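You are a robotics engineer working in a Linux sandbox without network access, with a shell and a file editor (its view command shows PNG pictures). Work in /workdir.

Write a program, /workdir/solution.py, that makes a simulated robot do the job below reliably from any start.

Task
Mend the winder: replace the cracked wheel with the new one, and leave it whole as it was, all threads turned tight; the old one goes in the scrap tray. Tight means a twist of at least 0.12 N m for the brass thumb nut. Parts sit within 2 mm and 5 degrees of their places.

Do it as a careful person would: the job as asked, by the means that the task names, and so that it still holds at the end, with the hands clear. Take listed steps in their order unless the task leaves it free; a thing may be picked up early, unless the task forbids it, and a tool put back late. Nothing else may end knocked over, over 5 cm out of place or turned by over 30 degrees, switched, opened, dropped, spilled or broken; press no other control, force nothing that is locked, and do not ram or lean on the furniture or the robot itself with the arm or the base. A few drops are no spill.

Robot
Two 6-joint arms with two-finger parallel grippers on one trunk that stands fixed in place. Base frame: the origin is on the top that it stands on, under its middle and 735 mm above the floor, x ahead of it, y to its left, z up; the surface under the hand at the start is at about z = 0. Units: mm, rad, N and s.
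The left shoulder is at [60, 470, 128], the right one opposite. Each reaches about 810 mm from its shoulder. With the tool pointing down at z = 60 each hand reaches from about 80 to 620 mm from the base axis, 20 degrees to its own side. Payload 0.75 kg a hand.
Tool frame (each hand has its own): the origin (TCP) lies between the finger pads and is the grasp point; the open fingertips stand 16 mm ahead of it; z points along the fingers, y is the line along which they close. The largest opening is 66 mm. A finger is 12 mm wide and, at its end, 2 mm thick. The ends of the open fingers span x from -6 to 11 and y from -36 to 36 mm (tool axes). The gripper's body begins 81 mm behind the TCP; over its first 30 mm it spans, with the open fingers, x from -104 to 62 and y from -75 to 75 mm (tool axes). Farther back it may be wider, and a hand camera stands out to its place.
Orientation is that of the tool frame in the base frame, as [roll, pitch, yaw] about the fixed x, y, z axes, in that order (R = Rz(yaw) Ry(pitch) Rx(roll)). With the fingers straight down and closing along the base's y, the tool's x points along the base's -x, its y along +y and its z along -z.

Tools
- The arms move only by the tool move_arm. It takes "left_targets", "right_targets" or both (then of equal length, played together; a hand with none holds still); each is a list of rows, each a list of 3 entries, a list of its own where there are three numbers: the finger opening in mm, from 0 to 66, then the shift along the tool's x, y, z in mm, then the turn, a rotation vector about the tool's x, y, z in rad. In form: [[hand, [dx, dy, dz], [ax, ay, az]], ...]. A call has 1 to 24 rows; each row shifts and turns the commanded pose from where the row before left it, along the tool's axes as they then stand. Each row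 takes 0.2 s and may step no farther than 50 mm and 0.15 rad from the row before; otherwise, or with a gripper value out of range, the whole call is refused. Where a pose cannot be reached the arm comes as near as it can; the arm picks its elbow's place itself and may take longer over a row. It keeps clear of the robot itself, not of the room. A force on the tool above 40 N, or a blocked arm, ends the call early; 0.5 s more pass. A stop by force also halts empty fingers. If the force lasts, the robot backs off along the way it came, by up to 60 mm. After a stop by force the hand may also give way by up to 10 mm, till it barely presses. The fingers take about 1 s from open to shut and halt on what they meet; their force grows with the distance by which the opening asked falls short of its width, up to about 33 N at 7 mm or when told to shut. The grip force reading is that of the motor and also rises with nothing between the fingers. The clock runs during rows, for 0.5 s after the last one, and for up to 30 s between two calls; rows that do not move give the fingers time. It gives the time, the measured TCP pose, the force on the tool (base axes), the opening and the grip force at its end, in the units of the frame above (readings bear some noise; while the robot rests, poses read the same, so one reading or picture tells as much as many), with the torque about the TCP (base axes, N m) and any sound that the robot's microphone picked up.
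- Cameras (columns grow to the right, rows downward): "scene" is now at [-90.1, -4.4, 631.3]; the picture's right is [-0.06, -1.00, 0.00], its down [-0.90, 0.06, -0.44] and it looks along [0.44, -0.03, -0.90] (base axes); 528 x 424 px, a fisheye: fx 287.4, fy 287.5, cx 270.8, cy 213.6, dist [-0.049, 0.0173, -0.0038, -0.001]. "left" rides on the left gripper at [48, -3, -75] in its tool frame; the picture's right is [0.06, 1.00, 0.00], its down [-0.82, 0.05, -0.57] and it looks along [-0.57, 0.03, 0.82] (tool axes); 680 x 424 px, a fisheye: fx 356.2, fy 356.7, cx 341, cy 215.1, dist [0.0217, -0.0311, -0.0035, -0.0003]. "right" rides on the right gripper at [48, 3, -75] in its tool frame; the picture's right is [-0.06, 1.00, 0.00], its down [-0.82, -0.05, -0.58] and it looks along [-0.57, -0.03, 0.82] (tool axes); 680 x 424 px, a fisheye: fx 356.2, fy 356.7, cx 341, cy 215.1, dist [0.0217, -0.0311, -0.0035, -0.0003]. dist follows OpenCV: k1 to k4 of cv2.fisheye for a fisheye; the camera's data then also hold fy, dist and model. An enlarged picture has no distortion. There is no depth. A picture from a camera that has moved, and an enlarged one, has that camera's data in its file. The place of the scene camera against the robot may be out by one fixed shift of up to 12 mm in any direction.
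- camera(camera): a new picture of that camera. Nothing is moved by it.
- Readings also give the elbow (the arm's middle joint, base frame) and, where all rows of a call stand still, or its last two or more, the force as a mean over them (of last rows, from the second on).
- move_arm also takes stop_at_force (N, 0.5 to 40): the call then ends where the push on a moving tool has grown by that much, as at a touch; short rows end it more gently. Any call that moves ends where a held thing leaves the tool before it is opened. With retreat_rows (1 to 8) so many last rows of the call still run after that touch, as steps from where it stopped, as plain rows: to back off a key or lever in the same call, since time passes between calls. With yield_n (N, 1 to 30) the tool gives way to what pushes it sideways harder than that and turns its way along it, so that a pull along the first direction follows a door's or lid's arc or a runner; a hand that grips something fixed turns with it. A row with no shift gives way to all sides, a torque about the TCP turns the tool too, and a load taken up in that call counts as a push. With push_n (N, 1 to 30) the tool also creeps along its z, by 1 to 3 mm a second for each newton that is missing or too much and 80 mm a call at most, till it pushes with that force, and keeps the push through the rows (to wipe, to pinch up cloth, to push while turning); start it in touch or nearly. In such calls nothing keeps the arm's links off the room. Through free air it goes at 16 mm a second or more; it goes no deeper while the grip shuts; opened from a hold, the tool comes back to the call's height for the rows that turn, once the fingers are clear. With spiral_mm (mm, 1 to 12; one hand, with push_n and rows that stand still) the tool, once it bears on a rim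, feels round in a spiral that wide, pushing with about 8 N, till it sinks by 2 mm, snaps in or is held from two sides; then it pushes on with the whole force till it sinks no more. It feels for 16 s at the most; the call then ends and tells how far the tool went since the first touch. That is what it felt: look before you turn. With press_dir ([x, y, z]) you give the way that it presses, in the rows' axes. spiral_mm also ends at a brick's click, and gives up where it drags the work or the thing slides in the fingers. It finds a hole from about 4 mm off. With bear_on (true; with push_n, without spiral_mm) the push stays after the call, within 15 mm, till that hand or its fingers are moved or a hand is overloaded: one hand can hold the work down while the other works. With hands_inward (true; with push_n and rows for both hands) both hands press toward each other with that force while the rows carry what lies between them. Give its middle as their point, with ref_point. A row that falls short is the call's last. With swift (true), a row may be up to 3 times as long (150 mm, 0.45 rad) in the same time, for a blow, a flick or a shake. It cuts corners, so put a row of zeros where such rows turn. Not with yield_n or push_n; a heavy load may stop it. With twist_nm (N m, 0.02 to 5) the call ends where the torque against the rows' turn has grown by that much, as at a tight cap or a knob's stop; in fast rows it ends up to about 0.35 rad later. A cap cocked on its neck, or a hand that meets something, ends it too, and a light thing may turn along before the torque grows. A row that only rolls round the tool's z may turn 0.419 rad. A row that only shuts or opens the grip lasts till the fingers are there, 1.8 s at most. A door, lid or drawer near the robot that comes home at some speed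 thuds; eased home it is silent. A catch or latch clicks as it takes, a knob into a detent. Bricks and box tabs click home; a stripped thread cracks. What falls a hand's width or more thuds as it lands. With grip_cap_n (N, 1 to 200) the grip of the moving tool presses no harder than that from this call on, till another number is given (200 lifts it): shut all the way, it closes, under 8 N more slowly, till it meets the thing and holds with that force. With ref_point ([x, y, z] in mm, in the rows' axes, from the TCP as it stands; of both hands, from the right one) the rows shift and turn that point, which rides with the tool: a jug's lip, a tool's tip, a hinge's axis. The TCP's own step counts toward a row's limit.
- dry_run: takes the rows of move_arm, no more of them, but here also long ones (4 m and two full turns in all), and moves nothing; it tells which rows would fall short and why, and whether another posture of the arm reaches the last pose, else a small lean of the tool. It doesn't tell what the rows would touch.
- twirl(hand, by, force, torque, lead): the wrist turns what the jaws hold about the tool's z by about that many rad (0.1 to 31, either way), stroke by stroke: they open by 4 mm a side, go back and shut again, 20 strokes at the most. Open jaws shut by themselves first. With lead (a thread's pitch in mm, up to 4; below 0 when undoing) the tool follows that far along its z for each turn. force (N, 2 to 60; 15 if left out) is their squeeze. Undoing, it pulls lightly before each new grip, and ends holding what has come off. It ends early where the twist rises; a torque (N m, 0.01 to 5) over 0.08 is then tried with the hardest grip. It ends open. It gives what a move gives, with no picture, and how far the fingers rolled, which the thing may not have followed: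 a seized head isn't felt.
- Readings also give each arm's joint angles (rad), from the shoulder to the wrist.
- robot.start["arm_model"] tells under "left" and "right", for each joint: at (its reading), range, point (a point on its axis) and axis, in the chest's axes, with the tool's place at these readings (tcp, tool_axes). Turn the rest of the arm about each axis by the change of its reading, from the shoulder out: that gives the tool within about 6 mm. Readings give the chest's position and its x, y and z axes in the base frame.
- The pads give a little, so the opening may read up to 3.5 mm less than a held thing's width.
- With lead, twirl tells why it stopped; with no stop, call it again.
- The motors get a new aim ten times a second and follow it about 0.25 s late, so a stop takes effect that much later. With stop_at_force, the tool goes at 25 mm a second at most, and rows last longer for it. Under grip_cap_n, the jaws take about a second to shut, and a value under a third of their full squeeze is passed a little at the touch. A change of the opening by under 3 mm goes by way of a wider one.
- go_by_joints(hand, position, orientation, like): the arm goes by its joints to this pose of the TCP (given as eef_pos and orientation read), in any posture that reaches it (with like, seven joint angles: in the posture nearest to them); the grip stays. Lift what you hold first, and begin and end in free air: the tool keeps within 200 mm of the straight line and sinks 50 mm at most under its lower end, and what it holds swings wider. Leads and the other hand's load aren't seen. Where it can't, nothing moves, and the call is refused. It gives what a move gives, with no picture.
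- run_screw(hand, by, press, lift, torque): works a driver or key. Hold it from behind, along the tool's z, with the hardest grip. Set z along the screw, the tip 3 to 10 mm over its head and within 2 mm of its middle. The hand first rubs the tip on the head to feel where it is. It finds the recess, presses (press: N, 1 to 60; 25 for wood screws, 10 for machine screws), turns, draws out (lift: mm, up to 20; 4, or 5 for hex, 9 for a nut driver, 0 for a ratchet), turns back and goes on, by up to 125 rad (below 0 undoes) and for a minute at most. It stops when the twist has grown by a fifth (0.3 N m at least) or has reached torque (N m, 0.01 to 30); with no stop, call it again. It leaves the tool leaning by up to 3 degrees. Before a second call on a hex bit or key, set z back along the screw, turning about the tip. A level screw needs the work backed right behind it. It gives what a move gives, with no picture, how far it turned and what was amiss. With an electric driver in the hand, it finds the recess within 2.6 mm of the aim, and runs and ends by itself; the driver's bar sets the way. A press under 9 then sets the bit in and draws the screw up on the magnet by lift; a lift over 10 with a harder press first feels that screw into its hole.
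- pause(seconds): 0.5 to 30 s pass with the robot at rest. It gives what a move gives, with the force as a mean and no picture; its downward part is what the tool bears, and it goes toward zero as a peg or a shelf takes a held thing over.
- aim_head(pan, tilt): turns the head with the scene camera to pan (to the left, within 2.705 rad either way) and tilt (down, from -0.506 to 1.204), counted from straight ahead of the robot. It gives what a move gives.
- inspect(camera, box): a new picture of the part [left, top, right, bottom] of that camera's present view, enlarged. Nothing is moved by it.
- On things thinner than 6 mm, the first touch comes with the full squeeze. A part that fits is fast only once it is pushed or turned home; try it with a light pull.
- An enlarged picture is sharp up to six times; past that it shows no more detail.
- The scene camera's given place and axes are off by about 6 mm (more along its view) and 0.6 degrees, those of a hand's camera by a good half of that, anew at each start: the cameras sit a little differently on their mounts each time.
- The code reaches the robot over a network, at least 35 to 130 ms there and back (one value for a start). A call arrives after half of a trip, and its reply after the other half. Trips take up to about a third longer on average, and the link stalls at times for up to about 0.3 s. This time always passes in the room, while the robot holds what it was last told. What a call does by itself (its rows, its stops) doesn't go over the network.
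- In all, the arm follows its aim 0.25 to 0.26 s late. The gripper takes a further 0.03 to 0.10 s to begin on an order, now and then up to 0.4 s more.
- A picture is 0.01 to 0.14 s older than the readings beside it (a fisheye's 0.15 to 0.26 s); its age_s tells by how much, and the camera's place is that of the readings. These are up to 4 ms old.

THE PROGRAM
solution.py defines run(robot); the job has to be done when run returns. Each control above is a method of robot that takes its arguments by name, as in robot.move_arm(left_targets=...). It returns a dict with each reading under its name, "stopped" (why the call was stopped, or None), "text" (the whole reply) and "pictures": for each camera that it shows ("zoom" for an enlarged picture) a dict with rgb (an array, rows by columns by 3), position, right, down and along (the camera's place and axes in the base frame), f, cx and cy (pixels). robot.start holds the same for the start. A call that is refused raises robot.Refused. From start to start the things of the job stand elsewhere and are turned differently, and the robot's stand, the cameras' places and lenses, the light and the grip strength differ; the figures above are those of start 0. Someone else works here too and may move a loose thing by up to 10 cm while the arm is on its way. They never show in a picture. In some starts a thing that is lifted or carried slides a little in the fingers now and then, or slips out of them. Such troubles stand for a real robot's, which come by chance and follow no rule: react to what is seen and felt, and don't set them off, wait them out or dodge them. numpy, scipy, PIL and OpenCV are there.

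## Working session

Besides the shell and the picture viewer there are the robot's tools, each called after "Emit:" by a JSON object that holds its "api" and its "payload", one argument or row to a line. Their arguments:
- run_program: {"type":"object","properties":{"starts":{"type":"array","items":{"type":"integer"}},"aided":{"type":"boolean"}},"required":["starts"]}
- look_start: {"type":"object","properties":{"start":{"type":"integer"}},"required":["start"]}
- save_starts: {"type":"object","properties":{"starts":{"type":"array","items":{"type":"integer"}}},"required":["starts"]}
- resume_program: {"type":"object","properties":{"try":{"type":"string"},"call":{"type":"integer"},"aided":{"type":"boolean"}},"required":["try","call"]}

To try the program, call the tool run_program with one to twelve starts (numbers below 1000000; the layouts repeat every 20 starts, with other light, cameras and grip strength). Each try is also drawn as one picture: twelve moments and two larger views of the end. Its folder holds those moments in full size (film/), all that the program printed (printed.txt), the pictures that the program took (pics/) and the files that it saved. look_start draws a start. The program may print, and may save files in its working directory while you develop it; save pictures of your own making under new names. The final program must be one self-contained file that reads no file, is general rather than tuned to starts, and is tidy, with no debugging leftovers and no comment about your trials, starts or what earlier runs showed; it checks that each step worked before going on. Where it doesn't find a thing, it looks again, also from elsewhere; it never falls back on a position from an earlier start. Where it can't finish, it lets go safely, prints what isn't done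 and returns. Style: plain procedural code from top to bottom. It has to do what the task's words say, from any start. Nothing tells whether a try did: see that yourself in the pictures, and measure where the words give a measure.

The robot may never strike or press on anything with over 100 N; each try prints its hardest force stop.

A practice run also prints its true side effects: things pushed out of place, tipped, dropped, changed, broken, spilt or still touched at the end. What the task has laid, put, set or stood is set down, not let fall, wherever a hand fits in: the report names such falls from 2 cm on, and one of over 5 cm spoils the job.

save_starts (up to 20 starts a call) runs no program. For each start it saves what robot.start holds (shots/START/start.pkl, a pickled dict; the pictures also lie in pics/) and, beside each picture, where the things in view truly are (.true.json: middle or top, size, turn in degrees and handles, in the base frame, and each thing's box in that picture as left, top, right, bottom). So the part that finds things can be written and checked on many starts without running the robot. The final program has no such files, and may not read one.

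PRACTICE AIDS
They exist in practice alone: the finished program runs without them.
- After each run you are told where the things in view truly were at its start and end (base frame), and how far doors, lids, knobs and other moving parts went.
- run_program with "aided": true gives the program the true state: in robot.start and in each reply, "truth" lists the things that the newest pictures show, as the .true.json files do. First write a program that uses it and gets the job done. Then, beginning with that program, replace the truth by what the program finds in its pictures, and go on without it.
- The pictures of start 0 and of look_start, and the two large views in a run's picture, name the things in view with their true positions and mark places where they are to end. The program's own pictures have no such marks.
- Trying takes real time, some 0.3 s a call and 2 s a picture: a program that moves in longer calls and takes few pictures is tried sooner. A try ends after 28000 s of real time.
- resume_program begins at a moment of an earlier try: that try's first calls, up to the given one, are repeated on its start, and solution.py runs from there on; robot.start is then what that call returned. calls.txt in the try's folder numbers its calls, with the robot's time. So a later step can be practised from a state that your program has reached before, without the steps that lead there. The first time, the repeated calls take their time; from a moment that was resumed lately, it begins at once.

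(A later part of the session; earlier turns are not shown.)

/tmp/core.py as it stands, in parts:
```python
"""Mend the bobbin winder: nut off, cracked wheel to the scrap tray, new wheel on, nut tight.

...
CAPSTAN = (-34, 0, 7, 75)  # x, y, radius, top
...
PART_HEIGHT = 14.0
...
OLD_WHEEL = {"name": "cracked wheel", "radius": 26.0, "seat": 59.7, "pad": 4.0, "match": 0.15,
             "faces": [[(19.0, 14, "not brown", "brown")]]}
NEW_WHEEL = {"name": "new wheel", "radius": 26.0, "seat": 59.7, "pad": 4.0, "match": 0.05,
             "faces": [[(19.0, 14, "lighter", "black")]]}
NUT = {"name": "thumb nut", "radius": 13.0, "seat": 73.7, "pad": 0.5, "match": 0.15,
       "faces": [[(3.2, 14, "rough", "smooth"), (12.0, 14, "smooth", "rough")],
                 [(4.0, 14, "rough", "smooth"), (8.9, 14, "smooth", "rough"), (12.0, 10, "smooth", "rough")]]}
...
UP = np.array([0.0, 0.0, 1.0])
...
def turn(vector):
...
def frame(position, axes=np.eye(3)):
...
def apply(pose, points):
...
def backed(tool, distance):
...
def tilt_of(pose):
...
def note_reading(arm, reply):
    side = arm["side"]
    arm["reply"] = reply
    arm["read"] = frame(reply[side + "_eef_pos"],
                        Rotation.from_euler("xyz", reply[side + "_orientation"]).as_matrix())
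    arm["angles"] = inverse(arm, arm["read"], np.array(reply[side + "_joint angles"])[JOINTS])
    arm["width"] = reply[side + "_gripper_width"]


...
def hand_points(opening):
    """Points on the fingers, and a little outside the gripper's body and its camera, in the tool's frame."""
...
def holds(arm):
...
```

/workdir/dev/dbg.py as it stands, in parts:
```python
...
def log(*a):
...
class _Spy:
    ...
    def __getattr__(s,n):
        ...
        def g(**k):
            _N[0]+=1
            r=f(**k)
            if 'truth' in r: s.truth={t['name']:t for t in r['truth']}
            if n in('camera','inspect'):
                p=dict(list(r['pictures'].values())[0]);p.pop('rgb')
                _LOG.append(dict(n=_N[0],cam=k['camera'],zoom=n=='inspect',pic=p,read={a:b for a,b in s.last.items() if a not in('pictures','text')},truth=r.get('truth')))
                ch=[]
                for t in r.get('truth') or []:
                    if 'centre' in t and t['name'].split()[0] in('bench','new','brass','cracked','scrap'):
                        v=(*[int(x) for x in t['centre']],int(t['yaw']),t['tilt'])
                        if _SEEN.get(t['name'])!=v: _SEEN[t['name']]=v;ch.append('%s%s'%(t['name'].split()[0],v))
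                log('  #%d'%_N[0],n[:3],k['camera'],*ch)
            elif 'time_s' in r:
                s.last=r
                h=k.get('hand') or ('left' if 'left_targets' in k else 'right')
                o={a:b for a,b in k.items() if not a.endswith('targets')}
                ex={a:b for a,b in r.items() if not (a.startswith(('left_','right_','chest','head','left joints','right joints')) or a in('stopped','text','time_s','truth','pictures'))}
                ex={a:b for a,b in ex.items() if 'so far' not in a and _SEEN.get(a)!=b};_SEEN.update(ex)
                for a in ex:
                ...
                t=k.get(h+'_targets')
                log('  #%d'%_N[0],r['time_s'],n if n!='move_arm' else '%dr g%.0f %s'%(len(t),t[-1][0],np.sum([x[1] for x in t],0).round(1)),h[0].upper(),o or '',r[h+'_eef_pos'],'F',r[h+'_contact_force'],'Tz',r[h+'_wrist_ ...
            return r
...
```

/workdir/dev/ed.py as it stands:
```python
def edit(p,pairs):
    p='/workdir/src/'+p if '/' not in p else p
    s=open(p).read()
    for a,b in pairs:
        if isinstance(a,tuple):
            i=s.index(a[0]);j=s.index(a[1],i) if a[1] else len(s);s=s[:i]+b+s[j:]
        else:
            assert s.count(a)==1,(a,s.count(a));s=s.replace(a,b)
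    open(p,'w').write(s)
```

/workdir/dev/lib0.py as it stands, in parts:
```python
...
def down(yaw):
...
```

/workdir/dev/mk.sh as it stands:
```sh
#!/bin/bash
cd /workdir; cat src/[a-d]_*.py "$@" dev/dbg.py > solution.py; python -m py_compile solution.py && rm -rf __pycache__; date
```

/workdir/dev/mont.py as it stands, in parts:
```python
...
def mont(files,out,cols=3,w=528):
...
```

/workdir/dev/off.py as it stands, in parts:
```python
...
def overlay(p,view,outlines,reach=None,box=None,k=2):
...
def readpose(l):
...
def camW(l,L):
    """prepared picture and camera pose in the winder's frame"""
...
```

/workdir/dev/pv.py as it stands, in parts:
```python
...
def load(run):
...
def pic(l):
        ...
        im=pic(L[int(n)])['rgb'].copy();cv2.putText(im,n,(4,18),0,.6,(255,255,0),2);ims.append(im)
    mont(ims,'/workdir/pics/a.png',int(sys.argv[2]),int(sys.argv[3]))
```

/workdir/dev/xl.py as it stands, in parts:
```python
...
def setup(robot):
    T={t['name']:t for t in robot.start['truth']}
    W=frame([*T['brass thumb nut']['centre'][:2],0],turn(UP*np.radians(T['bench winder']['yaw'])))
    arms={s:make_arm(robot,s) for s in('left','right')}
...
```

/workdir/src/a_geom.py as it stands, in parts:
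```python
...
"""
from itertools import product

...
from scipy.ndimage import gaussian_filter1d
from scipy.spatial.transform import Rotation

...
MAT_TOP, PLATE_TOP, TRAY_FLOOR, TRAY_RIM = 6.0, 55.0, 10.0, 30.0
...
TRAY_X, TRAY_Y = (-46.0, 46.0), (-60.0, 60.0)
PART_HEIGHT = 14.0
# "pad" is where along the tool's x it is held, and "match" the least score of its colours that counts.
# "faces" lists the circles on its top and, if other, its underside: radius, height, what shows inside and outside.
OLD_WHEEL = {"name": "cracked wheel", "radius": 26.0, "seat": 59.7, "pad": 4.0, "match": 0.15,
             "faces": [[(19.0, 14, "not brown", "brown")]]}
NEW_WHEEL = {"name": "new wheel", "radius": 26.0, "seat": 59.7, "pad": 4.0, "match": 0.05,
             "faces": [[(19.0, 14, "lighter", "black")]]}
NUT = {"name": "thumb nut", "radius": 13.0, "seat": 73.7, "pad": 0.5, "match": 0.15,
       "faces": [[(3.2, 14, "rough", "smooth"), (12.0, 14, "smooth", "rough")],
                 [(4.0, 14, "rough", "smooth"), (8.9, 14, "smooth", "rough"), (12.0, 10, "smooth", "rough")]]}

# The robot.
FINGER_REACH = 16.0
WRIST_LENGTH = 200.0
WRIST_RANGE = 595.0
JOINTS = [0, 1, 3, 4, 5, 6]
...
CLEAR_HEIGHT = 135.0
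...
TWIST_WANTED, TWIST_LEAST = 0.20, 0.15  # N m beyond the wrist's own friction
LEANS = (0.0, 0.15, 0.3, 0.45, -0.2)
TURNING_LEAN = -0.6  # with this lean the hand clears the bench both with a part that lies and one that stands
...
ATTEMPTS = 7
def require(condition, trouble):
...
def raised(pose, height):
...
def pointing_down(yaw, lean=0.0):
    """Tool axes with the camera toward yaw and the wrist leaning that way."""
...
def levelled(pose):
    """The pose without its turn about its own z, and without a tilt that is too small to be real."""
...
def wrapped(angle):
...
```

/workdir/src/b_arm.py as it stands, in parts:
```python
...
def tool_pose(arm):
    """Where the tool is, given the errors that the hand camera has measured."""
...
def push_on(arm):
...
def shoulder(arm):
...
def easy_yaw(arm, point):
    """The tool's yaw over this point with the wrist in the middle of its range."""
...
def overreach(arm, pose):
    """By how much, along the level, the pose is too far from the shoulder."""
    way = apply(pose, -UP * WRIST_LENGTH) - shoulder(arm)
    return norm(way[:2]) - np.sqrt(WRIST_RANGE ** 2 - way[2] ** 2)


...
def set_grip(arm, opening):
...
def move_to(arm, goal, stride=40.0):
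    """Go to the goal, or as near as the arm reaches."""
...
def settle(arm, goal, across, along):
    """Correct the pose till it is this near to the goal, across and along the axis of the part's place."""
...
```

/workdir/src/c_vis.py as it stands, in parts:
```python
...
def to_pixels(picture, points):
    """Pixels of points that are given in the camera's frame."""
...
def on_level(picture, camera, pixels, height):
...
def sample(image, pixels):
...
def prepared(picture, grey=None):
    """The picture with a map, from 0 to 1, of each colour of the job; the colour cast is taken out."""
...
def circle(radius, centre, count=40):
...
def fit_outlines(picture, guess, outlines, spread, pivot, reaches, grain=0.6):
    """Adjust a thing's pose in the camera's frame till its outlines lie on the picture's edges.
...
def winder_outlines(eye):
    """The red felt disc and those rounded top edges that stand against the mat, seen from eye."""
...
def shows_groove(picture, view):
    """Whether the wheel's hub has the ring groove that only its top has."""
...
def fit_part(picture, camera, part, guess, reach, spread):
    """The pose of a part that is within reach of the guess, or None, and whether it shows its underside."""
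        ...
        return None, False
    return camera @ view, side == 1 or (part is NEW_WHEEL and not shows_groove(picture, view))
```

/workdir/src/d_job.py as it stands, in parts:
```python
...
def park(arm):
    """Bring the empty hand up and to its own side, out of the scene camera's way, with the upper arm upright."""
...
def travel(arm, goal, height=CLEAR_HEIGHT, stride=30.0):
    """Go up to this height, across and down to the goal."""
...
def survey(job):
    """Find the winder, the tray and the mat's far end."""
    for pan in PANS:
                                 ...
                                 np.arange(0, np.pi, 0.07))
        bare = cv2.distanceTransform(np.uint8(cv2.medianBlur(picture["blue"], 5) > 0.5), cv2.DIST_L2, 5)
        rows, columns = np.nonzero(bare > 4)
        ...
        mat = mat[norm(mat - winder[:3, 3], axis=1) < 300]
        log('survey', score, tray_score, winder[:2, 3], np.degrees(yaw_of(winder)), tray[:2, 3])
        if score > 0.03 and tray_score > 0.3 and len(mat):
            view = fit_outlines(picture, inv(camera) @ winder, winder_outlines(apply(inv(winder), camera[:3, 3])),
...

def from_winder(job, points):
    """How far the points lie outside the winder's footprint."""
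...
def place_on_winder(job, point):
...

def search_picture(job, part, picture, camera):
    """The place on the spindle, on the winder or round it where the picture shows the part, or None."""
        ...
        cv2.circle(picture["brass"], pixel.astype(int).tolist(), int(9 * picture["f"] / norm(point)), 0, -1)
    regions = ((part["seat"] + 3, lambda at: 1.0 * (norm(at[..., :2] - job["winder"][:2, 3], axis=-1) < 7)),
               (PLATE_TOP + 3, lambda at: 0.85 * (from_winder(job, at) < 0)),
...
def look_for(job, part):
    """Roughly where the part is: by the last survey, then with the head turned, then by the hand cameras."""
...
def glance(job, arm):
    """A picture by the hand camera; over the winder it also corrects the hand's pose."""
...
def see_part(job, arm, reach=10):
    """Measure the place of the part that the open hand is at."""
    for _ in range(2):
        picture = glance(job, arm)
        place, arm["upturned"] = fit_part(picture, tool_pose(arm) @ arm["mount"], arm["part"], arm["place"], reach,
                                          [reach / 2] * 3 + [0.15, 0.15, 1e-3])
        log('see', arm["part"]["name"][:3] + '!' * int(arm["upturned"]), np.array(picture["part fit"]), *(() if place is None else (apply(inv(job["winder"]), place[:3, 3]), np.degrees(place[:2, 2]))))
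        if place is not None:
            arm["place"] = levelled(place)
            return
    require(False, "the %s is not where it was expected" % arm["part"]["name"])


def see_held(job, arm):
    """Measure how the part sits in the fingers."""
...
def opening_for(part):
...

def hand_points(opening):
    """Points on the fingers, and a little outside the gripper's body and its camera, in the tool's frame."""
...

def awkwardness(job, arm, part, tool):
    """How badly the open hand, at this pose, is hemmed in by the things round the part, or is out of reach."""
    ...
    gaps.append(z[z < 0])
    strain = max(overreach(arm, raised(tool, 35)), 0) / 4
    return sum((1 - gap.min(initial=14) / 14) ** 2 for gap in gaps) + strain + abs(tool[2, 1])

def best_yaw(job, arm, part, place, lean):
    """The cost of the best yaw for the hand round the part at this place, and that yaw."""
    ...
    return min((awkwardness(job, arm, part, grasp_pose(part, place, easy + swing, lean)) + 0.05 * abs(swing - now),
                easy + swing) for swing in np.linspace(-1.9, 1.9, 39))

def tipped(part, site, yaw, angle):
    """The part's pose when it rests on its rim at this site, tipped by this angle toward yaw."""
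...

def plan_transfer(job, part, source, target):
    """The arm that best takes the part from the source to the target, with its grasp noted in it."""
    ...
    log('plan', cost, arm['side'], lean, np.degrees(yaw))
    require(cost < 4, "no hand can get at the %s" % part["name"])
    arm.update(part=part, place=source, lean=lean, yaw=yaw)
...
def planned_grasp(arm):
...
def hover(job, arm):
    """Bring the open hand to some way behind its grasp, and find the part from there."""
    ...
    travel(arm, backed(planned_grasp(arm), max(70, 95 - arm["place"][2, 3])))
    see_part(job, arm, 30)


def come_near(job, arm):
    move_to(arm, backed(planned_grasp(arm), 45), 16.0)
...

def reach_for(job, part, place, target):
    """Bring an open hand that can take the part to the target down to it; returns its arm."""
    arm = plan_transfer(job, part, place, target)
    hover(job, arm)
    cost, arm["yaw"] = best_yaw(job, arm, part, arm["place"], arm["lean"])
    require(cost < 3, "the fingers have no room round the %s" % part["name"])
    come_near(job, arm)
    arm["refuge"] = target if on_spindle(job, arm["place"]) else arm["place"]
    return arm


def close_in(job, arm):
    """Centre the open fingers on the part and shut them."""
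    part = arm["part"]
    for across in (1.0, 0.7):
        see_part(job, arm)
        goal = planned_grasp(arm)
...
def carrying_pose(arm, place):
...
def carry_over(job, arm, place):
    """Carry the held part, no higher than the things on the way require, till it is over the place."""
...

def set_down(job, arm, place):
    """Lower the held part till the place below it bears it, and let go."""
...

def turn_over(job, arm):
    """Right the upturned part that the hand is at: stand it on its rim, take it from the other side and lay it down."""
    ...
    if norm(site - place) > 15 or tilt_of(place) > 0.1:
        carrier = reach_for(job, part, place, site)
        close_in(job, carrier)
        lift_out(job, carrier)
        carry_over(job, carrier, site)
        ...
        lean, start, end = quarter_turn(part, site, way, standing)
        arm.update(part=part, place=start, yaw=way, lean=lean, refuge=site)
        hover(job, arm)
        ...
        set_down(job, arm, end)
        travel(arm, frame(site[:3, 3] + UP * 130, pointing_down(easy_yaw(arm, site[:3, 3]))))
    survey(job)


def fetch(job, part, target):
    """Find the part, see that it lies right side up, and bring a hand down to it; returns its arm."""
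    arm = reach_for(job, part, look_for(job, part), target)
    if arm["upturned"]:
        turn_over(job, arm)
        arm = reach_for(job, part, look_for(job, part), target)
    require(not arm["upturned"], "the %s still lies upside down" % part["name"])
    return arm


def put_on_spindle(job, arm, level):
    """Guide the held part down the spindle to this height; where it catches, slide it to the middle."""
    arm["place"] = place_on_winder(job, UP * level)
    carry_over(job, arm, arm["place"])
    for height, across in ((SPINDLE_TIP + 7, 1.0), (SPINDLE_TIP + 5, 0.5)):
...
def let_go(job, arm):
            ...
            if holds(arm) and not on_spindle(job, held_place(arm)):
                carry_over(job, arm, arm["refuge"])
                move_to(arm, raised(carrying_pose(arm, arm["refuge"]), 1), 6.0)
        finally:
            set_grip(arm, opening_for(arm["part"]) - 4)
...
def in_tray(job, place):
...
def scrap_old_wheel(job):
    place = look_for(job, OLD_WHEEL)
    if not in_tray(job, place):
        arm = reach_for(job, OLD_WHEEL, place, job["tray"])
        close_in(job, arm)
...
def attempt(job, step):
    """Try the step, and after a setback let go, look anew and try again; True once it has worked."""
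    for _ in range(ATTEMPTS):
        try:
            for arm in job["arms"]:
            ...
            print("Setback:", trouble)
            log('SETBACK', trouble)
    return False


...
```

```bash
cd /workdir && cat > /tmp/est.py <<'E'
from off import *
from scipy.optimize import differential_evolution
OLD_WHEEL['skin']='brown';NEW_WHEEL['skin']='black';NUT['skin']='brass'
def surface(part):
    """Points on the part, about its centre, and the outward area that each stands for."""
    spokes, radius = circle(1, 0, 24)[0], part["radius"]
    points = [spokes * radius + UP * height for height in (-4.7, 0, 4.7)]
    areas = [spokes * radius * 4.7] * 3
    for ring, side in product(np.arange(0.125, 1, 0.25) * radius, (UP, -UP)):
        points.append(spokes * ring + side * PART_HEIGHT / 2)
        areas.append(0 * spokes + side * ring * radius / 4)
    return np.vstack(points), np.vstack(areas)

def fit_fallen(picture, camera, part, place, hand):
    points, areas = surface(part)
    skin = picture[part['skin']] - 0.5
    hub = {'thumb nut': skin, 'cracked wheel': picture['yellow'] - 0.3 - 0.5*picture['brown'], 'new wheel': 0.15-picture['black']}[part['name']]
    merits = np.dstack([skin, hub])
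    for finger in hand:
        cv2.fillConvexPoly(merits, cv2.convexHull(to_pixels(picture, finger).astype(np.int32)), (-0.1, -0.1))
    merits = cv2.GaussianBlur(merits, (0, 0), 2)
    inner = norm(points[:, :2], axis=1) < 19
    view = inv(camera) @ frame(apply(place, UP * PART_HEIGHT / 2))
    def cost(trials):
        axes = view[:3, :3] @ Rotation.from_rotvec(np.c_[trials[3:].T, 0 * trials[0]]).as_matrix()
        seen = apply(view, trials[:3].T)[:, None] + points @ axes.transpose(0, 2, 1)
        size = np.maximum(-(areas @ axes.transpose(0, 2, 1) * seen).sum(2), 0) / norm(seen, axis=2) ** 3
        merit = sample(merits, to_pixels(picture, seen))
        return -(size * np.where(inner, merit[..., 1], merit[..., 0])).sum(1)
    best = differential_evolution(cost, [(-35, 35), (-35, 35), (-10, 35), (-1.7, 1.7), (-1.7, 1.7)], strategy='rand1bin', popsize=40, maxiter=150, tol=0.01, seed=0,
                                  polish=False, vectorized=True, updating="deferred")
    pose = frame(apply(place, UP * PART_HEIGHT / 2) + best.x[:3], turn([*best.x[3:], 0]))
    return backed(pose, PART_HEIGHT / 2), -best.fun * norm(view[:3,3])**2/part['radius']**2,best.nit
E
cat > /tmp/t21.py <<'E'
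import sys,re;sys.path[:0]=['dev','/tmp']
from est import *
cases=[]
for r in sorted(glob.glob('runs/01[78]*')):
    r=os.path.basename(r);L=load(r);seen=set()
    for n,l in L.items():
        if l['cam']=='scene' or l['zoom']: continue
        for t in l['truth']:
            part={'cracked wheel':OLD_WHEEL,'new wheel':NEW_WHEEL,'brass thumb nut':NUT}.get(t['name'])
            if not part or not 15<t['tilt']<165: continue
            c=np.array(t['centre']);T=readpose(l)
            if norm((c-T[:3,3])[:2])>30 or T[2,3]-c[2]<55 or T[2,2]>-.85 or l['read'][l['cam']+'_grip_force']>5: continue
            key=(t['name'],*(c//8))
            if key in seen: continue
            seen.add(key);cases.append((r,n,l,part,t))
ims=[]
rng=np.random.default_rng(0)
for r,n,l,part,t in cases:
    p=prepared(pic(l));cam=p['camera'];T=readpose(l)
    st=pickle.load(open(glob.glob(f'runs/{r}/state?.pkl')[0],'rb'));mount=[a for a in st['arms'] if a['side']==l['cam']][0]['mount']
    _,cw,W,_=camW(l,load(r))
    if cw is not None: cam=W@cw
    H=hand_points(l['read'][l['cam']+'_gripper_width'])[:108];H=H[H[:,2]>-40]
    hand=[apply(inv(mount),H[H[:,1]*s>0]) for s in(1,-1)]
    c=np.array(t['centre']);g=frame([*(c[:2]+rng.uniform(-10,10,2)),58 if c[2]>55 else 6])
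    t0=time.time();pose,sc,nit=fit_fallen(p,cam,part,g,hand)
    print(len(ims),r,n,part['name'][:3],t['tilt'],'est %.0f'%np.degrees(tilt_of(pose)),(apply(pose,UP*7)-c).round(),'%.2f'%sc,nit,'%.1fs'%(time.time()-t0),cw is not None)
    im=overlay(p,inv(cam)@pose,[(*circle(part['radius'],UP*h,60),0,0) for h in(0,14)],box=100 if part is not NUT else 50,k=2 if part is not NUT else 4)
    cv2.putText(im,str(len(ims)),(4,28),0,1,(255,255,0),2);ims.append(im)
mont(ims,'/workdir/pics/a.png',6,220)
E
python /tmp/t21.py
```

```text
0 017_start11 244 cra 33 est 29 [ 1. -1.  7.] 8.68 84 0.7s True
1 017_start11 352 new 33 est 35 [-1. -0.  3.] 3.38 150 1.2s True
2 017_start11 379 new 33 est 36 [-1.  0.  5.] 3.80 133 1.1s True
3 017_start11 404 new 33 est 36 [0. 0. 4.] 3.93 109 0.8s True
4 017_start12 273 cra 31 est 31 [-1.  1.  0.] 6.96 80 0.6s True
5 017_start12 334 new 30 est 24 [-1.  1.  4.] 4.09 94 0.9s True
6 017_start12 359 new 26 est 8 [-3. -0.  5.] 4.08 102 1.0s True
7 017_start13 243 cra 33 est 27 [  8. -11.   8.] 8.73 69 0.7s False
8 017_start13 256 cra 32 est 30 [-1. -0.  9.] 8.01 72 0.7s True
9 017_start18 414 new 20 est 23 [ 8. -1. -0.] 3.16 119 1.2s False
10 017_start18 524 new 19 est 23 [ 7. -2.  2.] 3.34 150 1.5s False
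11 017_start3 201 cra 43 est 43 [ 2. -0. -5.] 3.23 150 1.5s True
12 017_start4 166 thu 90 est 78 [  9. -10. -16.] 2.41 103 0.9s False
13 017_start4 325 cra 138 est 47 [  3. -18.   4.] 7.86 66 0.7s False
14 017_start4 426 new 45 est 48 [1. 1. 6.] 4.18 123 1.2s True
15 017_start4 489 new 90 est 88 [-2.  2. 10.] 3.17 150 1.5s True
16 017_start4 557 thu 90 est 78 [  9. -10. -15.] 2.71 99 1.0s False
17 017_start6 264 new 25 est 31 [-0. -2.  6.] 3.62 150 1.5s True
18 017_start6 336 thu 35 est 33 [  5.  -4. -11.] 4.53 150 1.4s False
19 017_start9 266 cra 50 est 50 [-0.  0.  1.] 5.93 90 0.9s True
20 017_start9 672 new 24 est 19 [-2.  4. 10.] 5.16 120 1.1s True
21 017_start9 672 cra 22 est 35 [ 3. -2. -6.] 3.15 101 1.0s True
22 018_start31 160 thu 90 est 94 [ -4.  -1. -10.] 2.71 137 1.3s False
```

View /workdir/pics/a.png

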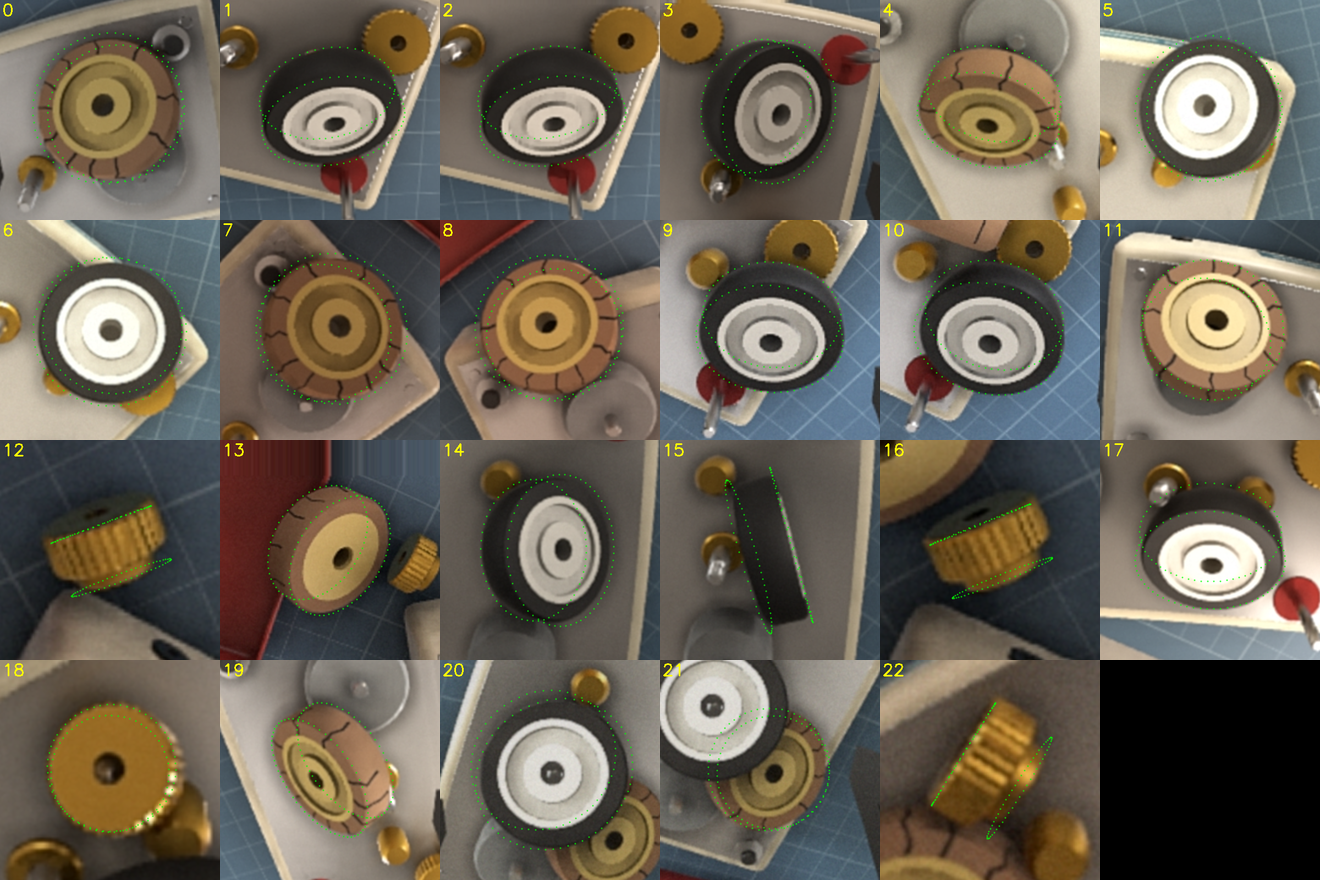

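```bash
cd /workdir && python - <<'E'
import sys;sys.path.insert(0,'dev')
from ed import edit
edit('a_geom.py',[
('from scipy.spatial','from scipy.optimize import differential_evolution\nfrom scipy.spatial'),
(('# "pad" is where','# The robot.'),'''# "pad" is where along the tool's x it is held, and "match" the least score of its colours that counts.
# "faces" lists the circles on its top and, if other, its underside: radius, height, what shows inside and outside.
OLD_WHEEL = {"name": "cracked wheel", "radius": 26.0, "seat": 59.7, "pad": 4.0, "colour": "brown", "match": 0.15,
             "faces": [[(HUB_RADIUS, 14, "not brown", "brown")]]}
NEW_WHEEL = {"name": "new wheel", "radius": 26.0, "seat": 59.7, "pad": 4.0, "colour": "black", "match": 0.05,
             "faces": [[(HUB_RADIUS, 14, "lighter", "black")]]}
NUT = {"name": "thumb nut", "radius": 13.0, "seat": 73.7, "pad": 0.5, "colour": "brass", "match": 0.15,
       "faces": [[(3.2, 14, "rough", "smooth"), (12.0, 14, "smooth", "rough")],
                 [(4.0, 14, "rough", "smooth"), (8.9, 14, "smooth", "rough"), (12.0, 10, "smooth", "rough")]]}

'''),
('PART_HEIGHT = 14.0','PART_HEIGHT, HUB_RADIUS = 14.0, 19.0'),
('WRIST_RANGE = 595.0','ARM_LENGTH = 605.0'),
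('LEANS = (0.0, 0.15, 0.3, 0.45, -0.2)','LEANS = (0.0, 0.15, 0.3, 0.45, -0.2, -0.4, -0.6)\nSTEEP = 1.0  # a part that is tilted more than this stands on its rim'),
])
edit('b_arm.py',[('np.sqrt(WRIST_RANGE ** 2 - way[2] ** 2)\n','''np.sqrt((ARM_LENGTH - 10) ** 2 - way[2] ** 2)


def wrist_bend(arm, pose):
    """The angle between the forearm and the tool at this pose."""
    wrist = apply(pose, -UP * WRIST_LENGTH)
    way = wrist - shoulder(arm)
    slope = np.arcsin(way[2] / norm(way)) - np.arccos(min(norm(way) / ARM_LENGTH, 1))
    return np.arccos(np.clip(pointing_down(easy_yaw(arm, wrist), np.pi / 2 + slope)[:, 2] @ pose[:3, 2], -1, 1))
''')])
edit('c_vis.py',[(('    return camera @ view, side == 1',None),'''    return camera @ view, side == 1 or (part is NEW_WHEEL and not shows_groove(picture, view))


def surface_of(part):
    """Points on the part, counted from its centre, and the outward area that each stands for."""
    spokes, radius = circle(1, 0, 24)[0], part["radius"]
    points = [spokes * radius + UP * height * PART_HEIGHT / 3 for height in (-1, 0, 1)]
    areas = [spokes * radius * PART_HEIGHT / 3] * 3
    for ring, side in product(np.arange(0.125, 1, 0.25) * radius, (UP, -UP)):
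        points.append(spokes * ring + side * PART_HEIGHT / 2)
        areas.append(np.tile(side * ring * radius / 4, (len(spokes), 1)))
    return np.vstack(points), np.vstack(areas)


def fit_fallen(picture, camera, part, spot, fingers):
    """The rough pose of a part that rests near the spot in any position, or None; the fingers are left out."""
    skin = picture[part["colour"]]
    merits = np.dstack([skin - 0.5, skin - 0.5 if part is NUT else 0.15 - skin])
    for finger in fingers:
        cv2.fillConvexPoly(merits, cv2.convexHull(to_pixels(picture, finger).astype(np.int32)), (-0.1, -0.1))
    merits = cv2.GaussianBlur(merits, (0, 0), 2)
    points, areas = surface_of(part)

    def poses(trials):
        x, y, lift, tilt, way = trials
        height = lift + part["radius"] * abs(np.sin(tilt)) + PART_HEIGHT / 2 * np.cos(tilt)
        return spot + np.c_[x, y, height], Rotation.from_euler("yz", np.c_[tilt, way]).as_matrix()

    def misfit(trials):
        centres, axes = poses(trials)
        rays = centres[:, None] + points @ axes.transpose(0, 2, 1) - camera[:3, 3]
        sizes = np.maximum(-(areas @ axes.transpose(0, 2, 1) * rays).sum(2), 0) / norm(rays, axis=2) ** 3
        rim, hub = np.moveaxis(sample(merits, to_pixels(picture, rays @ camera[:3, :3])), 2, 0)
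        return -(sizes * np.where(norm(points[:, :2], axis=1) < HUB_RADIUS, hub, rim)).sum(1)

    best = differential_evolution(misfit, [(-35, 35), (-35, 35), (-2, 25), (-np.pi / 2, np.pi / 2), (-2, 2)], "rand1bin",
                                  maxiter=150, popsize=40, seed=0, polish=False, vectorized=True, updating="deferred")
    (centre,), (axes,) = poses(best.x)
    score = -best.fun * (norm(centre - camera[:3, 3]) / part["radius"]) ** 2
    log('fallen', score, best.x)
    return levelled(backed(frame(centre, axes), PART_HEIGHT / 2)) if score > 1.3 else None

''')])
edit('d_job.py',[
(('        if score > 0.03 and tray_score','def from_winder'),'''        if score > 0.03:
            view = fit_outlines(picture, inv(camera) @ winder, winder_outlines(apply(inv(winder), camera[:3, 3])),
                                [5, 5, 0.01, 1e-4, 1e-4, 0.1], np.zeros(3), (8, 4))[0]
            job["winder"] = camera @ view
        if tray_score > 0.3:
            job["tray"] = tray
        if score > 0.03 and tray_score > 0.3:
            break
    # Once seen, they keep their places while a fallen part hides their marks; the hand cameras check them.
    require("winder" in job and "tray" in job, "the winder and the scrap tray were not both found")
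    job["bench"] = picture
    map_mat(job, picture)


def map_mat(job, picture):
    """Note the mat's far end and the spots on it that are clear."""
    bare = cv2.distanceTransform(np.uint8(cv2.medianBlur(picture["blue"], 5) > 0.5), cv2.DIST_L2, 5)
    rows, columns = np.nonzero(bare > 4)
    mat = on_level(picture, picture["camera"], np.c_[columns, rows], MAT_TOP)
    room = bare[rows, columns] * apply(inv(picture["camera"]), mat)[:, 2] / picture["f"]
    near = norm(mat - job["winder"][:3, 3], axis=1) < 300
    require(near.any(), "the mat was not found")
    clear = np.round(mat[near & (room >= min(50, room[near].max())), :2] / 20) * 20
    job["mat_end"] = np.percentile(mat[near, 0], 99) + 10
    job["clearing"] = [frame([*spot, MAT_TOP]) for spot in np.unique(clear, axis=0)]


'''),
(('        bare = cv2.distanceTransform',"        log('survey'"),''),
('''"""Find the winder, the tray and the mat's far end."""''','''"""Find the winder, the tray and the mat."""'''),
('def see_held(job, arm):','''def see_fallen(job, arm):
    """Measure the place of the part ahead of the open hand, however it lies."""
    picture, part = glance(job, arm), arm["part"]
    camera, spot = tool_pose(arm) @ arm["mount"], apply(arm["place"], UP * PART_HEIGHT / 2)
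    spot[2] = PLATE_TOP if spot[2] > PLATE_TOP else MAT_TOP
    fingers = [apply(inv(arm["mount"]), finger_points(arm["width"], side, 55)) for side in (1, -1)]
    place = fit_fallen(picture, camera, part, spot, fingers)
    require(place is not None, "the %s is not where it was expected" % part["name"])
    fine, _ = fit_part(picture, camera, part, place, 10, [8, 8, 8, 0.15, 0.15, 1e-3])
    arm["place"] = place if fine is None else levelled(fine)
    log('see fallen', fine is not None, apply(inv(job["winder"]) @ arm["place"], UP * 7), np.degrees(tilt_of(place)), np.degrees(tilt_of(arm["place"])))


def see_held(job, arm):'''),
(('def hand_points','def awkwardness'),'''def finger_points(opening, side, length):
    """Points on so much of one finger, in the tool's frame."""
    return [(x, side * (opening / 2 + y), FINGER_REACH - h) for h in np.arange(0, length, 8)
            for x in (-1.3 - 0.168 * h, 4, 9.6 + 0.237 * h) for y in (0, 2 + 0.309 * h)]


@cache
def hand_points(opening):
    """Points on the fingers, and a little outside the gripper's body and its camera."""
    body = np.mgrid[-110:68:9j, -80:80:8j, -111:-75:2j].reshape(3, -1).T
    return np.vstack([finger_points(opening, 1, 81), finger_points(opening, -1, 81), body,
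                      [(70, y, -58) for y in (-25, 0, 25)]])


'''),
(('    strain = max(overreach','def best_yaw'),'''    crowding = sum((1 - gap.min(initial=14) / 14) ** 2 - gap.min(initial=0) / 3 for gap in gaps)
    strain = max(overreach(arm, raised(tool, 35)), 0) / 4 + 10 * max(abs(wrist_bend(arm, tool) - 1.25) - 0.9, 0)
    failures = sum(norm(tool[:3, :3] - pose[:3, :3]) < 0.7 and norm(tool - pose) < 90 for pose in job["failures"])
    return crowding + strain + abs(tool[2, 1]) + 0.5 * failures


'''),
('np.linspace(-1.9, 1.9, 39)','np.linspace(-2.2, 2.2, 45)'),
('''def plan_transfer''','''def clear_site(job, arm):
    """A clear spot of the mat where the hand can well put its part down."""
    return min(job["clearing"], key=lambda site: best_yaw(job, arm, arm["part"], site, arm["lean"])[0]
               + norm(site - tool_pose(arm)) / 500)


def plan_transfer'''),
('''    require(cost < 4, "no hand can get at''','''    require(cost < 8, "no hand can get at'''),
(('    see_part(job, arm, 30)','def come_near'),'''    picture = glance(job, arm)
    place, _ = fit_part(picture, tool_pose(arm) @ arm["mount"], arm["part"], arm["place"], 30, [15, 15, 15, 0.15, 0.15, 1e-3])
    log('hover', np.array(picture["part fit"]), *(() if place is None else (apply(inv(job["winder"]), place[:3, 3]), np.degrees(place[:2, 2]))))
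    if place is not None and tilt_of(inv(arm["place"]) @ place) < 0.17:
        arm["place"] = levelled(place)
    else:
        see_fallen(job, arm)


'''),
(('def reach_for','def close_in'),'''def reach_for(job, part, place, target):
    """Bring an open hand that can take the part to the target to it, and down unless it stands; returns its arm."""
    arm = plan_transfer(job, part, place, target)
    hover(job, arm)
    if tilt_of(arm["place"]) < STEEP and tilt_of(inv(place) @ arm["place"]) > 0.17:
        park(arm)
        arm = plan_transfer(job, part, arm["place"], target)
        hover(job, arm)
    if tilt_of(arm["place"]) < STEEP:
        cost, arm["yaw"] = best_yaw(job, arm, part, arm["place"], arm["lean"])
        require(cost < 6, "the fingers have no room round the %s" % part["name"])
        come_near(job, arm)
    return arm


'''),
(('def set_down','def turn_over'),'''def touch_down(arm, goal):
    """Lower the hand in small steps to about the goal, till what is below bears its part."""
    idle = push_on(arm)
    for height in np.arange(4, -12, -3):
        move_to(arm, raised(goal, height), 3.0)
        if push_on(arm) > idle + 4 or tool_pose(arm)[2, 3] > goal[2, 3] + height + 4:
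            return


def set_down(job, arm, place):
    """Lower the held part till the place below it bears it, and let go."""
    for height in (25, 10):
        see_held(job, arm)
        move_to(arm, raised(carrying_pose(arm, place), height), 3 + height / 3)
    touch_down(arm, carrying_pose(arm, place))
    set_grip(arm, opening_for(arm["part"]) - 4)
    arm["place"] = place
    move_to(arm, backed(tool_pose(arm), 30), 7.0)


def lay_flat(job, arm):
    """Pinch the top of the standing part under the hand, and lean it over onto a clear spot of the mat."""
    part = arm["part"]
    pinch = frame([-4, 0, -6 + 0.4 * part["radius"]])  # the tool, counted from the top of the rim
    arm["grip"] = 36.0
    for distance in (45, 0):
        place, easy = arm["place"], easy_yaw(arm, arm["place"][:3, 3])
        facing = np.arctan2(place[1, 2], place[0, 2])
        top = apply(place, UP * PART_HEIGHT / 2 - part["radius"] * turn(UP * facing)[:, 0])
        goal = frame(top, pointing_down(easy + wrapped(2 * (facing - easy) + np.pi) / 2)) @ pinch
        move_to(arm, raised(goal, max(distance, 22)), 12.0)
        if distance:
            see_fallen(job, arm)
    arm["place"] = frame(top)
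    settle(arm, goal, 2.0, 2.5)
    set_grip(arm, 2)
    require(7 < arm["width"] < 19, "the fingers missed the %s" % part["name"])
    move_to(arm, raised(goal, 15), 5.0)
    site = clear_site(job, arm)
    centre = apply(tipped(part, site, 0, 0.85), UP * PART_HEIGHT / 2)
    goals = [backed(frame(centre, pointing_down(easy_yaw(arm, centre) + swing) @ turn([lean, 0, 0])), part["radius"]) @ pinch
             for swing, lean in product((0, 0.4, -0.4), (0.72, -0.72))]
    goal = min(goals, key=lambda goal: awkwardness(job, arm, NUT, goal))
    travel(arm, raised(goal, 16), CLEAR_HEIGHT + part["radius"], 18.0)
    move_to(arm, raised(goal, 10), 4.0)
    touch_down(arm, goal)
    set_grip(arm, PART_HEIGHT + 9)
    move_to(arm, backed(tool_pose(arm), 35), 5.0)


'''),
('''        carrier = reach_for(job, part, place, site)
''','''        carrier = reach_for(job, part, place, site)
        require(tilt_of(carrier["place"]) < STEEP, "the %s has tipped up" % part["name"])
'''),
('lean=lean, refuge=site)','lean=lean)'),
(('''pointing_down(easy_yaw(arm, site[:3, 3]))))
    survey(job)''','def put_on_spindle'),'''pointing_down(easy_yaw(arm, site[:3, 3]))))


def fetch(job, part, target):
    """Find the part, see that it lies right side up, and bring a hand down to it; returns its arm."""
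    for _ in range(4):
        arm = reach_for(job, part, look_for(job, part), target)
        if tilt_of(arm["place"]) >= STEEP:
            lay_flat(job, arm)
        elif arm["upturned"]:
            turn_over(job, arm)
        else:
            return arm
        survey(job)
    require(False, "the %s does not come to lie right side up" % part["name"])


'''),
('''                carry_over(job, arm, arm["refuge"])
                move_to(arm, raised(carrying_pose(arm, arm["refuge"]), 1), 6.0)
''','''                site = clear_site(job, arm)
                carry_over(job, arm, site)
                move_to(arm, raised(carrying_pose(arm, site), 10), 8.0)
                touch_down(arm, carrying_pose(arm, site))
'''),
('arm = reach_for(job, OLD_WHEEL, place, job["tray"])','arm = fetch(job, OLD_WHEEL, job["tray"])'),
('''    place = look_for(job, OLD_WHEEL)
    if not in_tray(job, place):''','''    if not in_tray(job, look_for(job, OLD_WHEEL)):'''),
('''    for _ in range(ATTEMPTS):
''','''    job["failures"] = []
    for _ in range(ATTEMPTS):
'''),
('''            log('SETBACK', trouble)
''','''            log('SETBACK', trouble)
            job["failures"] += [tool_pose(arm) for arm in job["arms"]]
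'''),
])
edit('a_geom.py',[('from itertools import product','from functools import cache\nfrom itertools import product')])
E
python --version; cat > /tmp/t22.py <<'E'
import sys,re;sys.path[:0]=['dev','/tmp']
from off import *
exec(open('/tmp/t21.py').read().split('ims=[]')[0].replace('from est import *',''))
rng=np.random.default_rng(1)
LOG=[];core.log=lambda *a:LOG.append(a)
for i,(r,n,l,part,t) in enumerate(cases):
    p=prepared(pic(l));cam=p['camera'];T=readpose(l)
    f=max((x for x in glob.glob(f'runs/{r}/state*.pkl') if int(x.split('state')[-1][:-4])<n),key=lambda x:int(x.split('state')[-1][:-4]))
    st=pickle.load(open(f,'rb'));arm=[a for a in st['arms'] if a['side']==l['cam']][0];mount=arm['mount']
    _,cw,W,_=camW(l,load(r))
    if cw is not None: cam=W@cw
    hand=[apply(inv(mount),finger_points(l['read'][l['cam']+'_gripper_width'],s,55)) for s in(1,-1)]
    c=np.array(t['centre']);g=np.array([*(c[:2]+rng.uniform(-10,10,2)),55 if c[2]>55 else 6])
    pose=fit_fallen(p,cam,part,g,hand);sc=LOG[-1][1]
    fit_fallen(p,cam,part,g+T[:3,1]*100,hand);s2=LOG[-1][1]
    st['winder']=W;st['failures']=[];t0=time.time()
    tgt=st['tray'] if part is OLD_WHEEL else place_on_winder(st,UP*part['seat'])
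    try: a=plan_transfer(st,part,pose,tgt);G=planned_grasp(a);x='abs lean %.2f side %.2f'%(np.arccos(-G[2,2]),G[2,1])
    except RuntimeError: x='FAIL'
    print(i,part['name'][:3],t['tilt'],'est %.0f'%np.degrees(tilt_of(pose)),(apply(pose,UP*7)-c).round(),'%.2f %.2f'%(sc,s2),'| %.2f'%LOG[-1][1],*LOG[-1][2:4],x,'%.1fs'%(time.time()-t0))
E
python /tmp/t22.py 2>&1 | tail -30
```

```text
Python 3.13.15
    self._mapwrapper(self.func, parameters_pop[0:S])
    ~~~~~~~~~~~~~~~~^^^^^^^^^^^^^^^^^^^^^^^^^^^^^^^^
    raise TypeError("The map-like callable must be of the"
                    " form f(func, iterable)") from e
TypeError: The map-like callable must be of the form f(func, iterable)

The above exception was the direct cause of the following exception:

Traceback (most recent call last):
  File "/tmp/t22.py", line 14, in <module>
    pose=fit_fallen(p,cam,part,g,hand);sc=LOG[-1][1]
  File "/tmp/core.py", line 647, in fit_fallen
    best = differential_evolution(misfit, [(-35, 35), (-35, 35), (-2, 25), (-np.pi / 2, np.pi / 2), (-2, 2)], "rand1bin",
RuntimeError: The map-like callable must be of the form f(func, iterable), returning a sequence of numbers the same length as 'iterable'
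```

```bash
cd /workdir && python - <<'E'
import sys;sys.path.insert(0,'dev')
from ed import edit
edit('c_vis.py',[(('    best = differential_evolution','    (centre,)'),'''    bounds = [(-35, 35), (-35, 35), (-2, 25), (-np.pi / 2, np.pi / 2), (-2, 2)]
    best = differential_evolution(misfit, bounds, strategy="rand1bin", maxiter=150, popsize=40, seed=0,
                                  polish=False, vectorized=True, updating="deferred")
''')])
E
python /tmp/t22.py 2>&1 | tail -23 | cut -c1-200
```

```text
0 cra 33 est 34 [1. 1. 2.] 3.73 -0.46 | 1.08 left 0.3 abs lean 0.89 side 0.03 0.5s
1 new 33 est 34 [ 0. -1.  1.] 3.08 1.65 | 0.61 left 0.0 abs lean 0.59 side -0.08 0.5s
2 new 33 est 36 [-1.  0.  4.] 3.13 1.19 | 0.50 left 0.0 abs lean 0.64 side -0.02 1.2s
3 new 33 est 35 [0. 0. 3.] 3.38 0.90 | 0.66 left 0.0 abs lean 0.62 side 0.16 1.1s
4 cra 31 est 33 [-1.  1. -0.] 3.63 -0.46 | 0.86 right 0.0 abs lean 0.58 side 0.31 0.5s
5 new 30 est 24 [-1.  1.  5.] 3.29 1.33 | 0.63 right 0.0 abs lean 0.41 side 0.08 0.5s
6 new 26 est 13 [-3. -0.  6.] 3.34 1.30 | 0.54 right 0.0 abs lean 0.23 side -0.00 0.5s
7 cra 33 est 35 [  7. -10.   4.] 3.67 -0.46 | 0.71 right 0.0 abs lean 0.60 side -0.09 0.5s
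8 cra 32 est 11 [-0. -0.  2.] 3.67 -0.09 | 0.69 right 0.0 abs lean 0.19 side -0.10 0.5s
9 new 20 est 23 [ 8. -1.  0.] 3.09 1.07 | 0.63 left 0.0 abs lean 0.41 side -0.01 0.6s
10 new 19 est 24 [ 6. -2.  4.] 3.16 1.38 | 0.69 left 0.0 abs lean 0.42 side -0.02 0.5s
11 cra 43 est 48 [-1. -1.  1.] 3.76 -0.46 | 1.28 right -0.6 abs lean 0.24 side -0.01 0.6s
12 thu 90 est 79 [  8. -13.  -0.] 1.97 -0.86 | 59.30 left -0.6 FAIL 0.5s
13 cra 138 est 46 [  4. -18.   3.] 3.64 0.00 | 1.74 right -0.6 abs lean 0.35 side -0.30 0.5s
14 new 45 est 47 [1. 1. 5.] 3.34 -0.25 | 0.74 left 0.0 abs lean 0.83 side 0.13 1.1s
15 new 90 est 87 [-3.  3. 12.] 2.10 0.29 | 0.86 left 0.3 abs lean 1.22 side 0.01 0.6s
16 thu 90 est 78 [  8. -13.  -0.] 2.25 -0.86 | 59.43 left -0.6 FAIL 1.0s
17 new 25 est 30 [-0. -2.  5.] 3.17 1.65 | 0.79 left 0.0 abs lean 0.52 side -0.17 0.5s
18 thu 35 est 63 [-9. -0. 22.] 3.38 -0.88 | 0.84 right -0.2 abs lean 0.89 side -0.05 0.5s
19 cra 50 est 50 [-0.  0. -0.] 3.30 -0.47 | 1.32 left 0.3 abs lean 1.17 side 0.17 0.5s
20 new 24 est 17 [-2.  4. 10.] 3.48 0.70 | 0.52 left 0.0 abs lean 0.29 side -0.01 0.5s
21 cra 22 est 37 [-3.  2.  4.] 1.62 -0.45 | 1.34 left 0.3 abs lean 0.45 side 0.39 1.1s
22 thu 90 est 86 [-6.  1. -1.] 2.57 -0.86 | 7.04 left 0.45 abs lean 1.06 side -0.27 0.5s
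```

```bash
cd /workdir && python - <<'E'
import sys;sys.path.insert(0,'dev')
from ed import edit
edit('c_vis.py',[('if score > 1.3 else','if score > 1.5 else')])
edit('d_job.py',[(('def search_picture','    regions = '),'''def hide_capstan(job, picture, camera):
    """Take the capstan's brass out of the picture, so that it isn't mistaken for the nut's."""
    capstan = apply(inv(camera) @ job["winder"], [(*CAPSTAN[:2], z) for z in np.arange(50, CAPSTAN[3], 4)])
    for point, pixel in zip(capstan, to_pixels(picture, capstan)):
        cv2.circle(picture["brass"], pixel.astype(int).tolist(), int(9 * picture["f"] / norm(point)), 0, -1)


def search_picture(job, part, picture, camera):
    """The place on the spindle, on the winder or round it where the picture shows the part, or None."""
    hide_capstan(job, picture, camera)
'''),('''    place = fit_fallen(''','''    hide_capstan(job, picture, camera)
    place = fit_fallen(''')])
E
cat dev/y2.py; cat dev/drops.py; dev/mk.sh dev/y2.py
```

```text
_send=send;_DROPS={};_RNG=np.random.default_rng();_STEP=[None]
def send(arm,aims,**o):
    if arm["part"] and holds(arm) and norm((aims[-1]-arm["aim"])[:2,3])>35 and arm["lean"]>-.5 and _DROPS.get(_STEP[0],0)<2:
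        _DROPS[_STEP[0]]=_DROPS.get(_STEP[0],0)+1
        k=_RNG.integers(1,max(len(aims)-2,2));_send(arm,aims[:k]);arm["grip"]=opening_for(arm["part"])-8;_send(arm,aims[k:k+3]);_send(arm,[arm["aim"]]*4)
        arm["robot"].camera(camera="scene")
        log('DROPPED',arm["part"]["name"]);require(False,"test drop")
    return _send(arm,aims,**o)
_attempt=attempt
def attempt(job,step):
    _STEP[0]=step;r=_attempt(job,step)
    if not r: print('FAILED',step.__name__)
    return True
def screw_home(job,arm): pass
def undo_test(job,arm): pass
import sys;sys.path.insert(0,'/workdir/dev')
from off import *
import re,itertools
ims=[]
for run in sorted(glob.glob('/workdir/runs/%s*'%sys.argv[1]),key=lambda r:int(r.split('start')[1])):
    L=load(os.path.basename(run));n=0;ev=[]
    for line in open(run+'/log.txt'):
        m=re.match(r'\s+#(\d+)',line)
        if m:n=int(m[1])
        if line.startswith('DROPPED') or 'SETBACK' in line and ('held thing' in line or 'left the fingers' in line):
            if line.startswith('DROPPED'): part=line.split()[1]
            k=min([k for k in L if k>n and L[k]['cam']=='scene' and L[k]['zoom']],default=max(L));W,T=truthW(L[k],L)
            t=[t for q,t in T.items() if part in q][0]
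            ev.append('\n   #%d %s %s t%d:'%(n,part[:3],apply(inv(W),t['centre']).round().astype(int).tolist(),t['tilt']))
        elif line.startswith('see'): part=line.split()[1][:3]
        elif line.startswith('SETBACK') and 'test drop' not in line: ev.append(re.sub(r'\b(the|is|it|was|where|have|wheel|thumb) ','',line[8:].strip())[:34]+';')
        elif 'STEP' in line and (not ev or line.split()[-1]!=step): step=line.split()[-1];ev.append('['+step.split('_')[1]+']')
        elif line.startswith('turning'): ev.append('TURN')
        elif line.startswith('edge'): ev.append('EDGE')
    print(run.split('/')[-1],' '.join(k+('x%d'%c if (c:=len(list(g)))>1 else '') for k,g in itertools.groupby(ev)))
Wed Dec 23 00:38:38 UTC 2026
```

```bash
cd /workdir && cat > dev/y2.py <<'E'

_send=send;_DROPS={};_RNG=np.random.default_rng();_STEP=[None];_ARMED=[True]
def send(arm,aims,**o):
    if _ARMED[0] and arm["part"] and holds(arm) and norm((aims[-1]-arm["aim"])[:2,3])>35 and _DROPS.get(_STEP[0],0)<2:
        _DROPS[_STEP[0]]=_DROPS.get(_STEP[0],0)+1
        k=_RNG.integers(len(aims)//4+1,max(len(aims)-2,len(aims)//4+2));_send(arm,aims[:k]);arm["grip"]=opening_for(arm["part"])-8;_send(arm,aims[k:k+3]);_send(arm,[arm["aim"]]*4)
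        arm["robot"].camera(camera="scene")
        log('DROPPED',arm["part"]["name"]);require(False,"test drop")
    return _send(arm,aims,**o)
_attempt=attempt
def attempt(job,step):
    _STEP[0]=step;return _attempt(job,step)
_turn_over=turn_over
def turn_over(*a):
    _ARMED[0]=False
    try: _turn_over(*a)
    finally: _ARMED[0]=True
def screw_home(job,arm): pass
def undo_test(job,arm): pass
_print=print
def print(*a):
    if a[0]!='Setback:': _print(*a)
E
cat >> dev/dbg.py <<'E'
_lay_flat=lay_flat
def lay_flat(*a):
    log('edge');_lay_flat(*a)
E
dev/mk.sh dev/y2.py
```

```text
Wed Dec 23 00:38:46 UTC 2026
```

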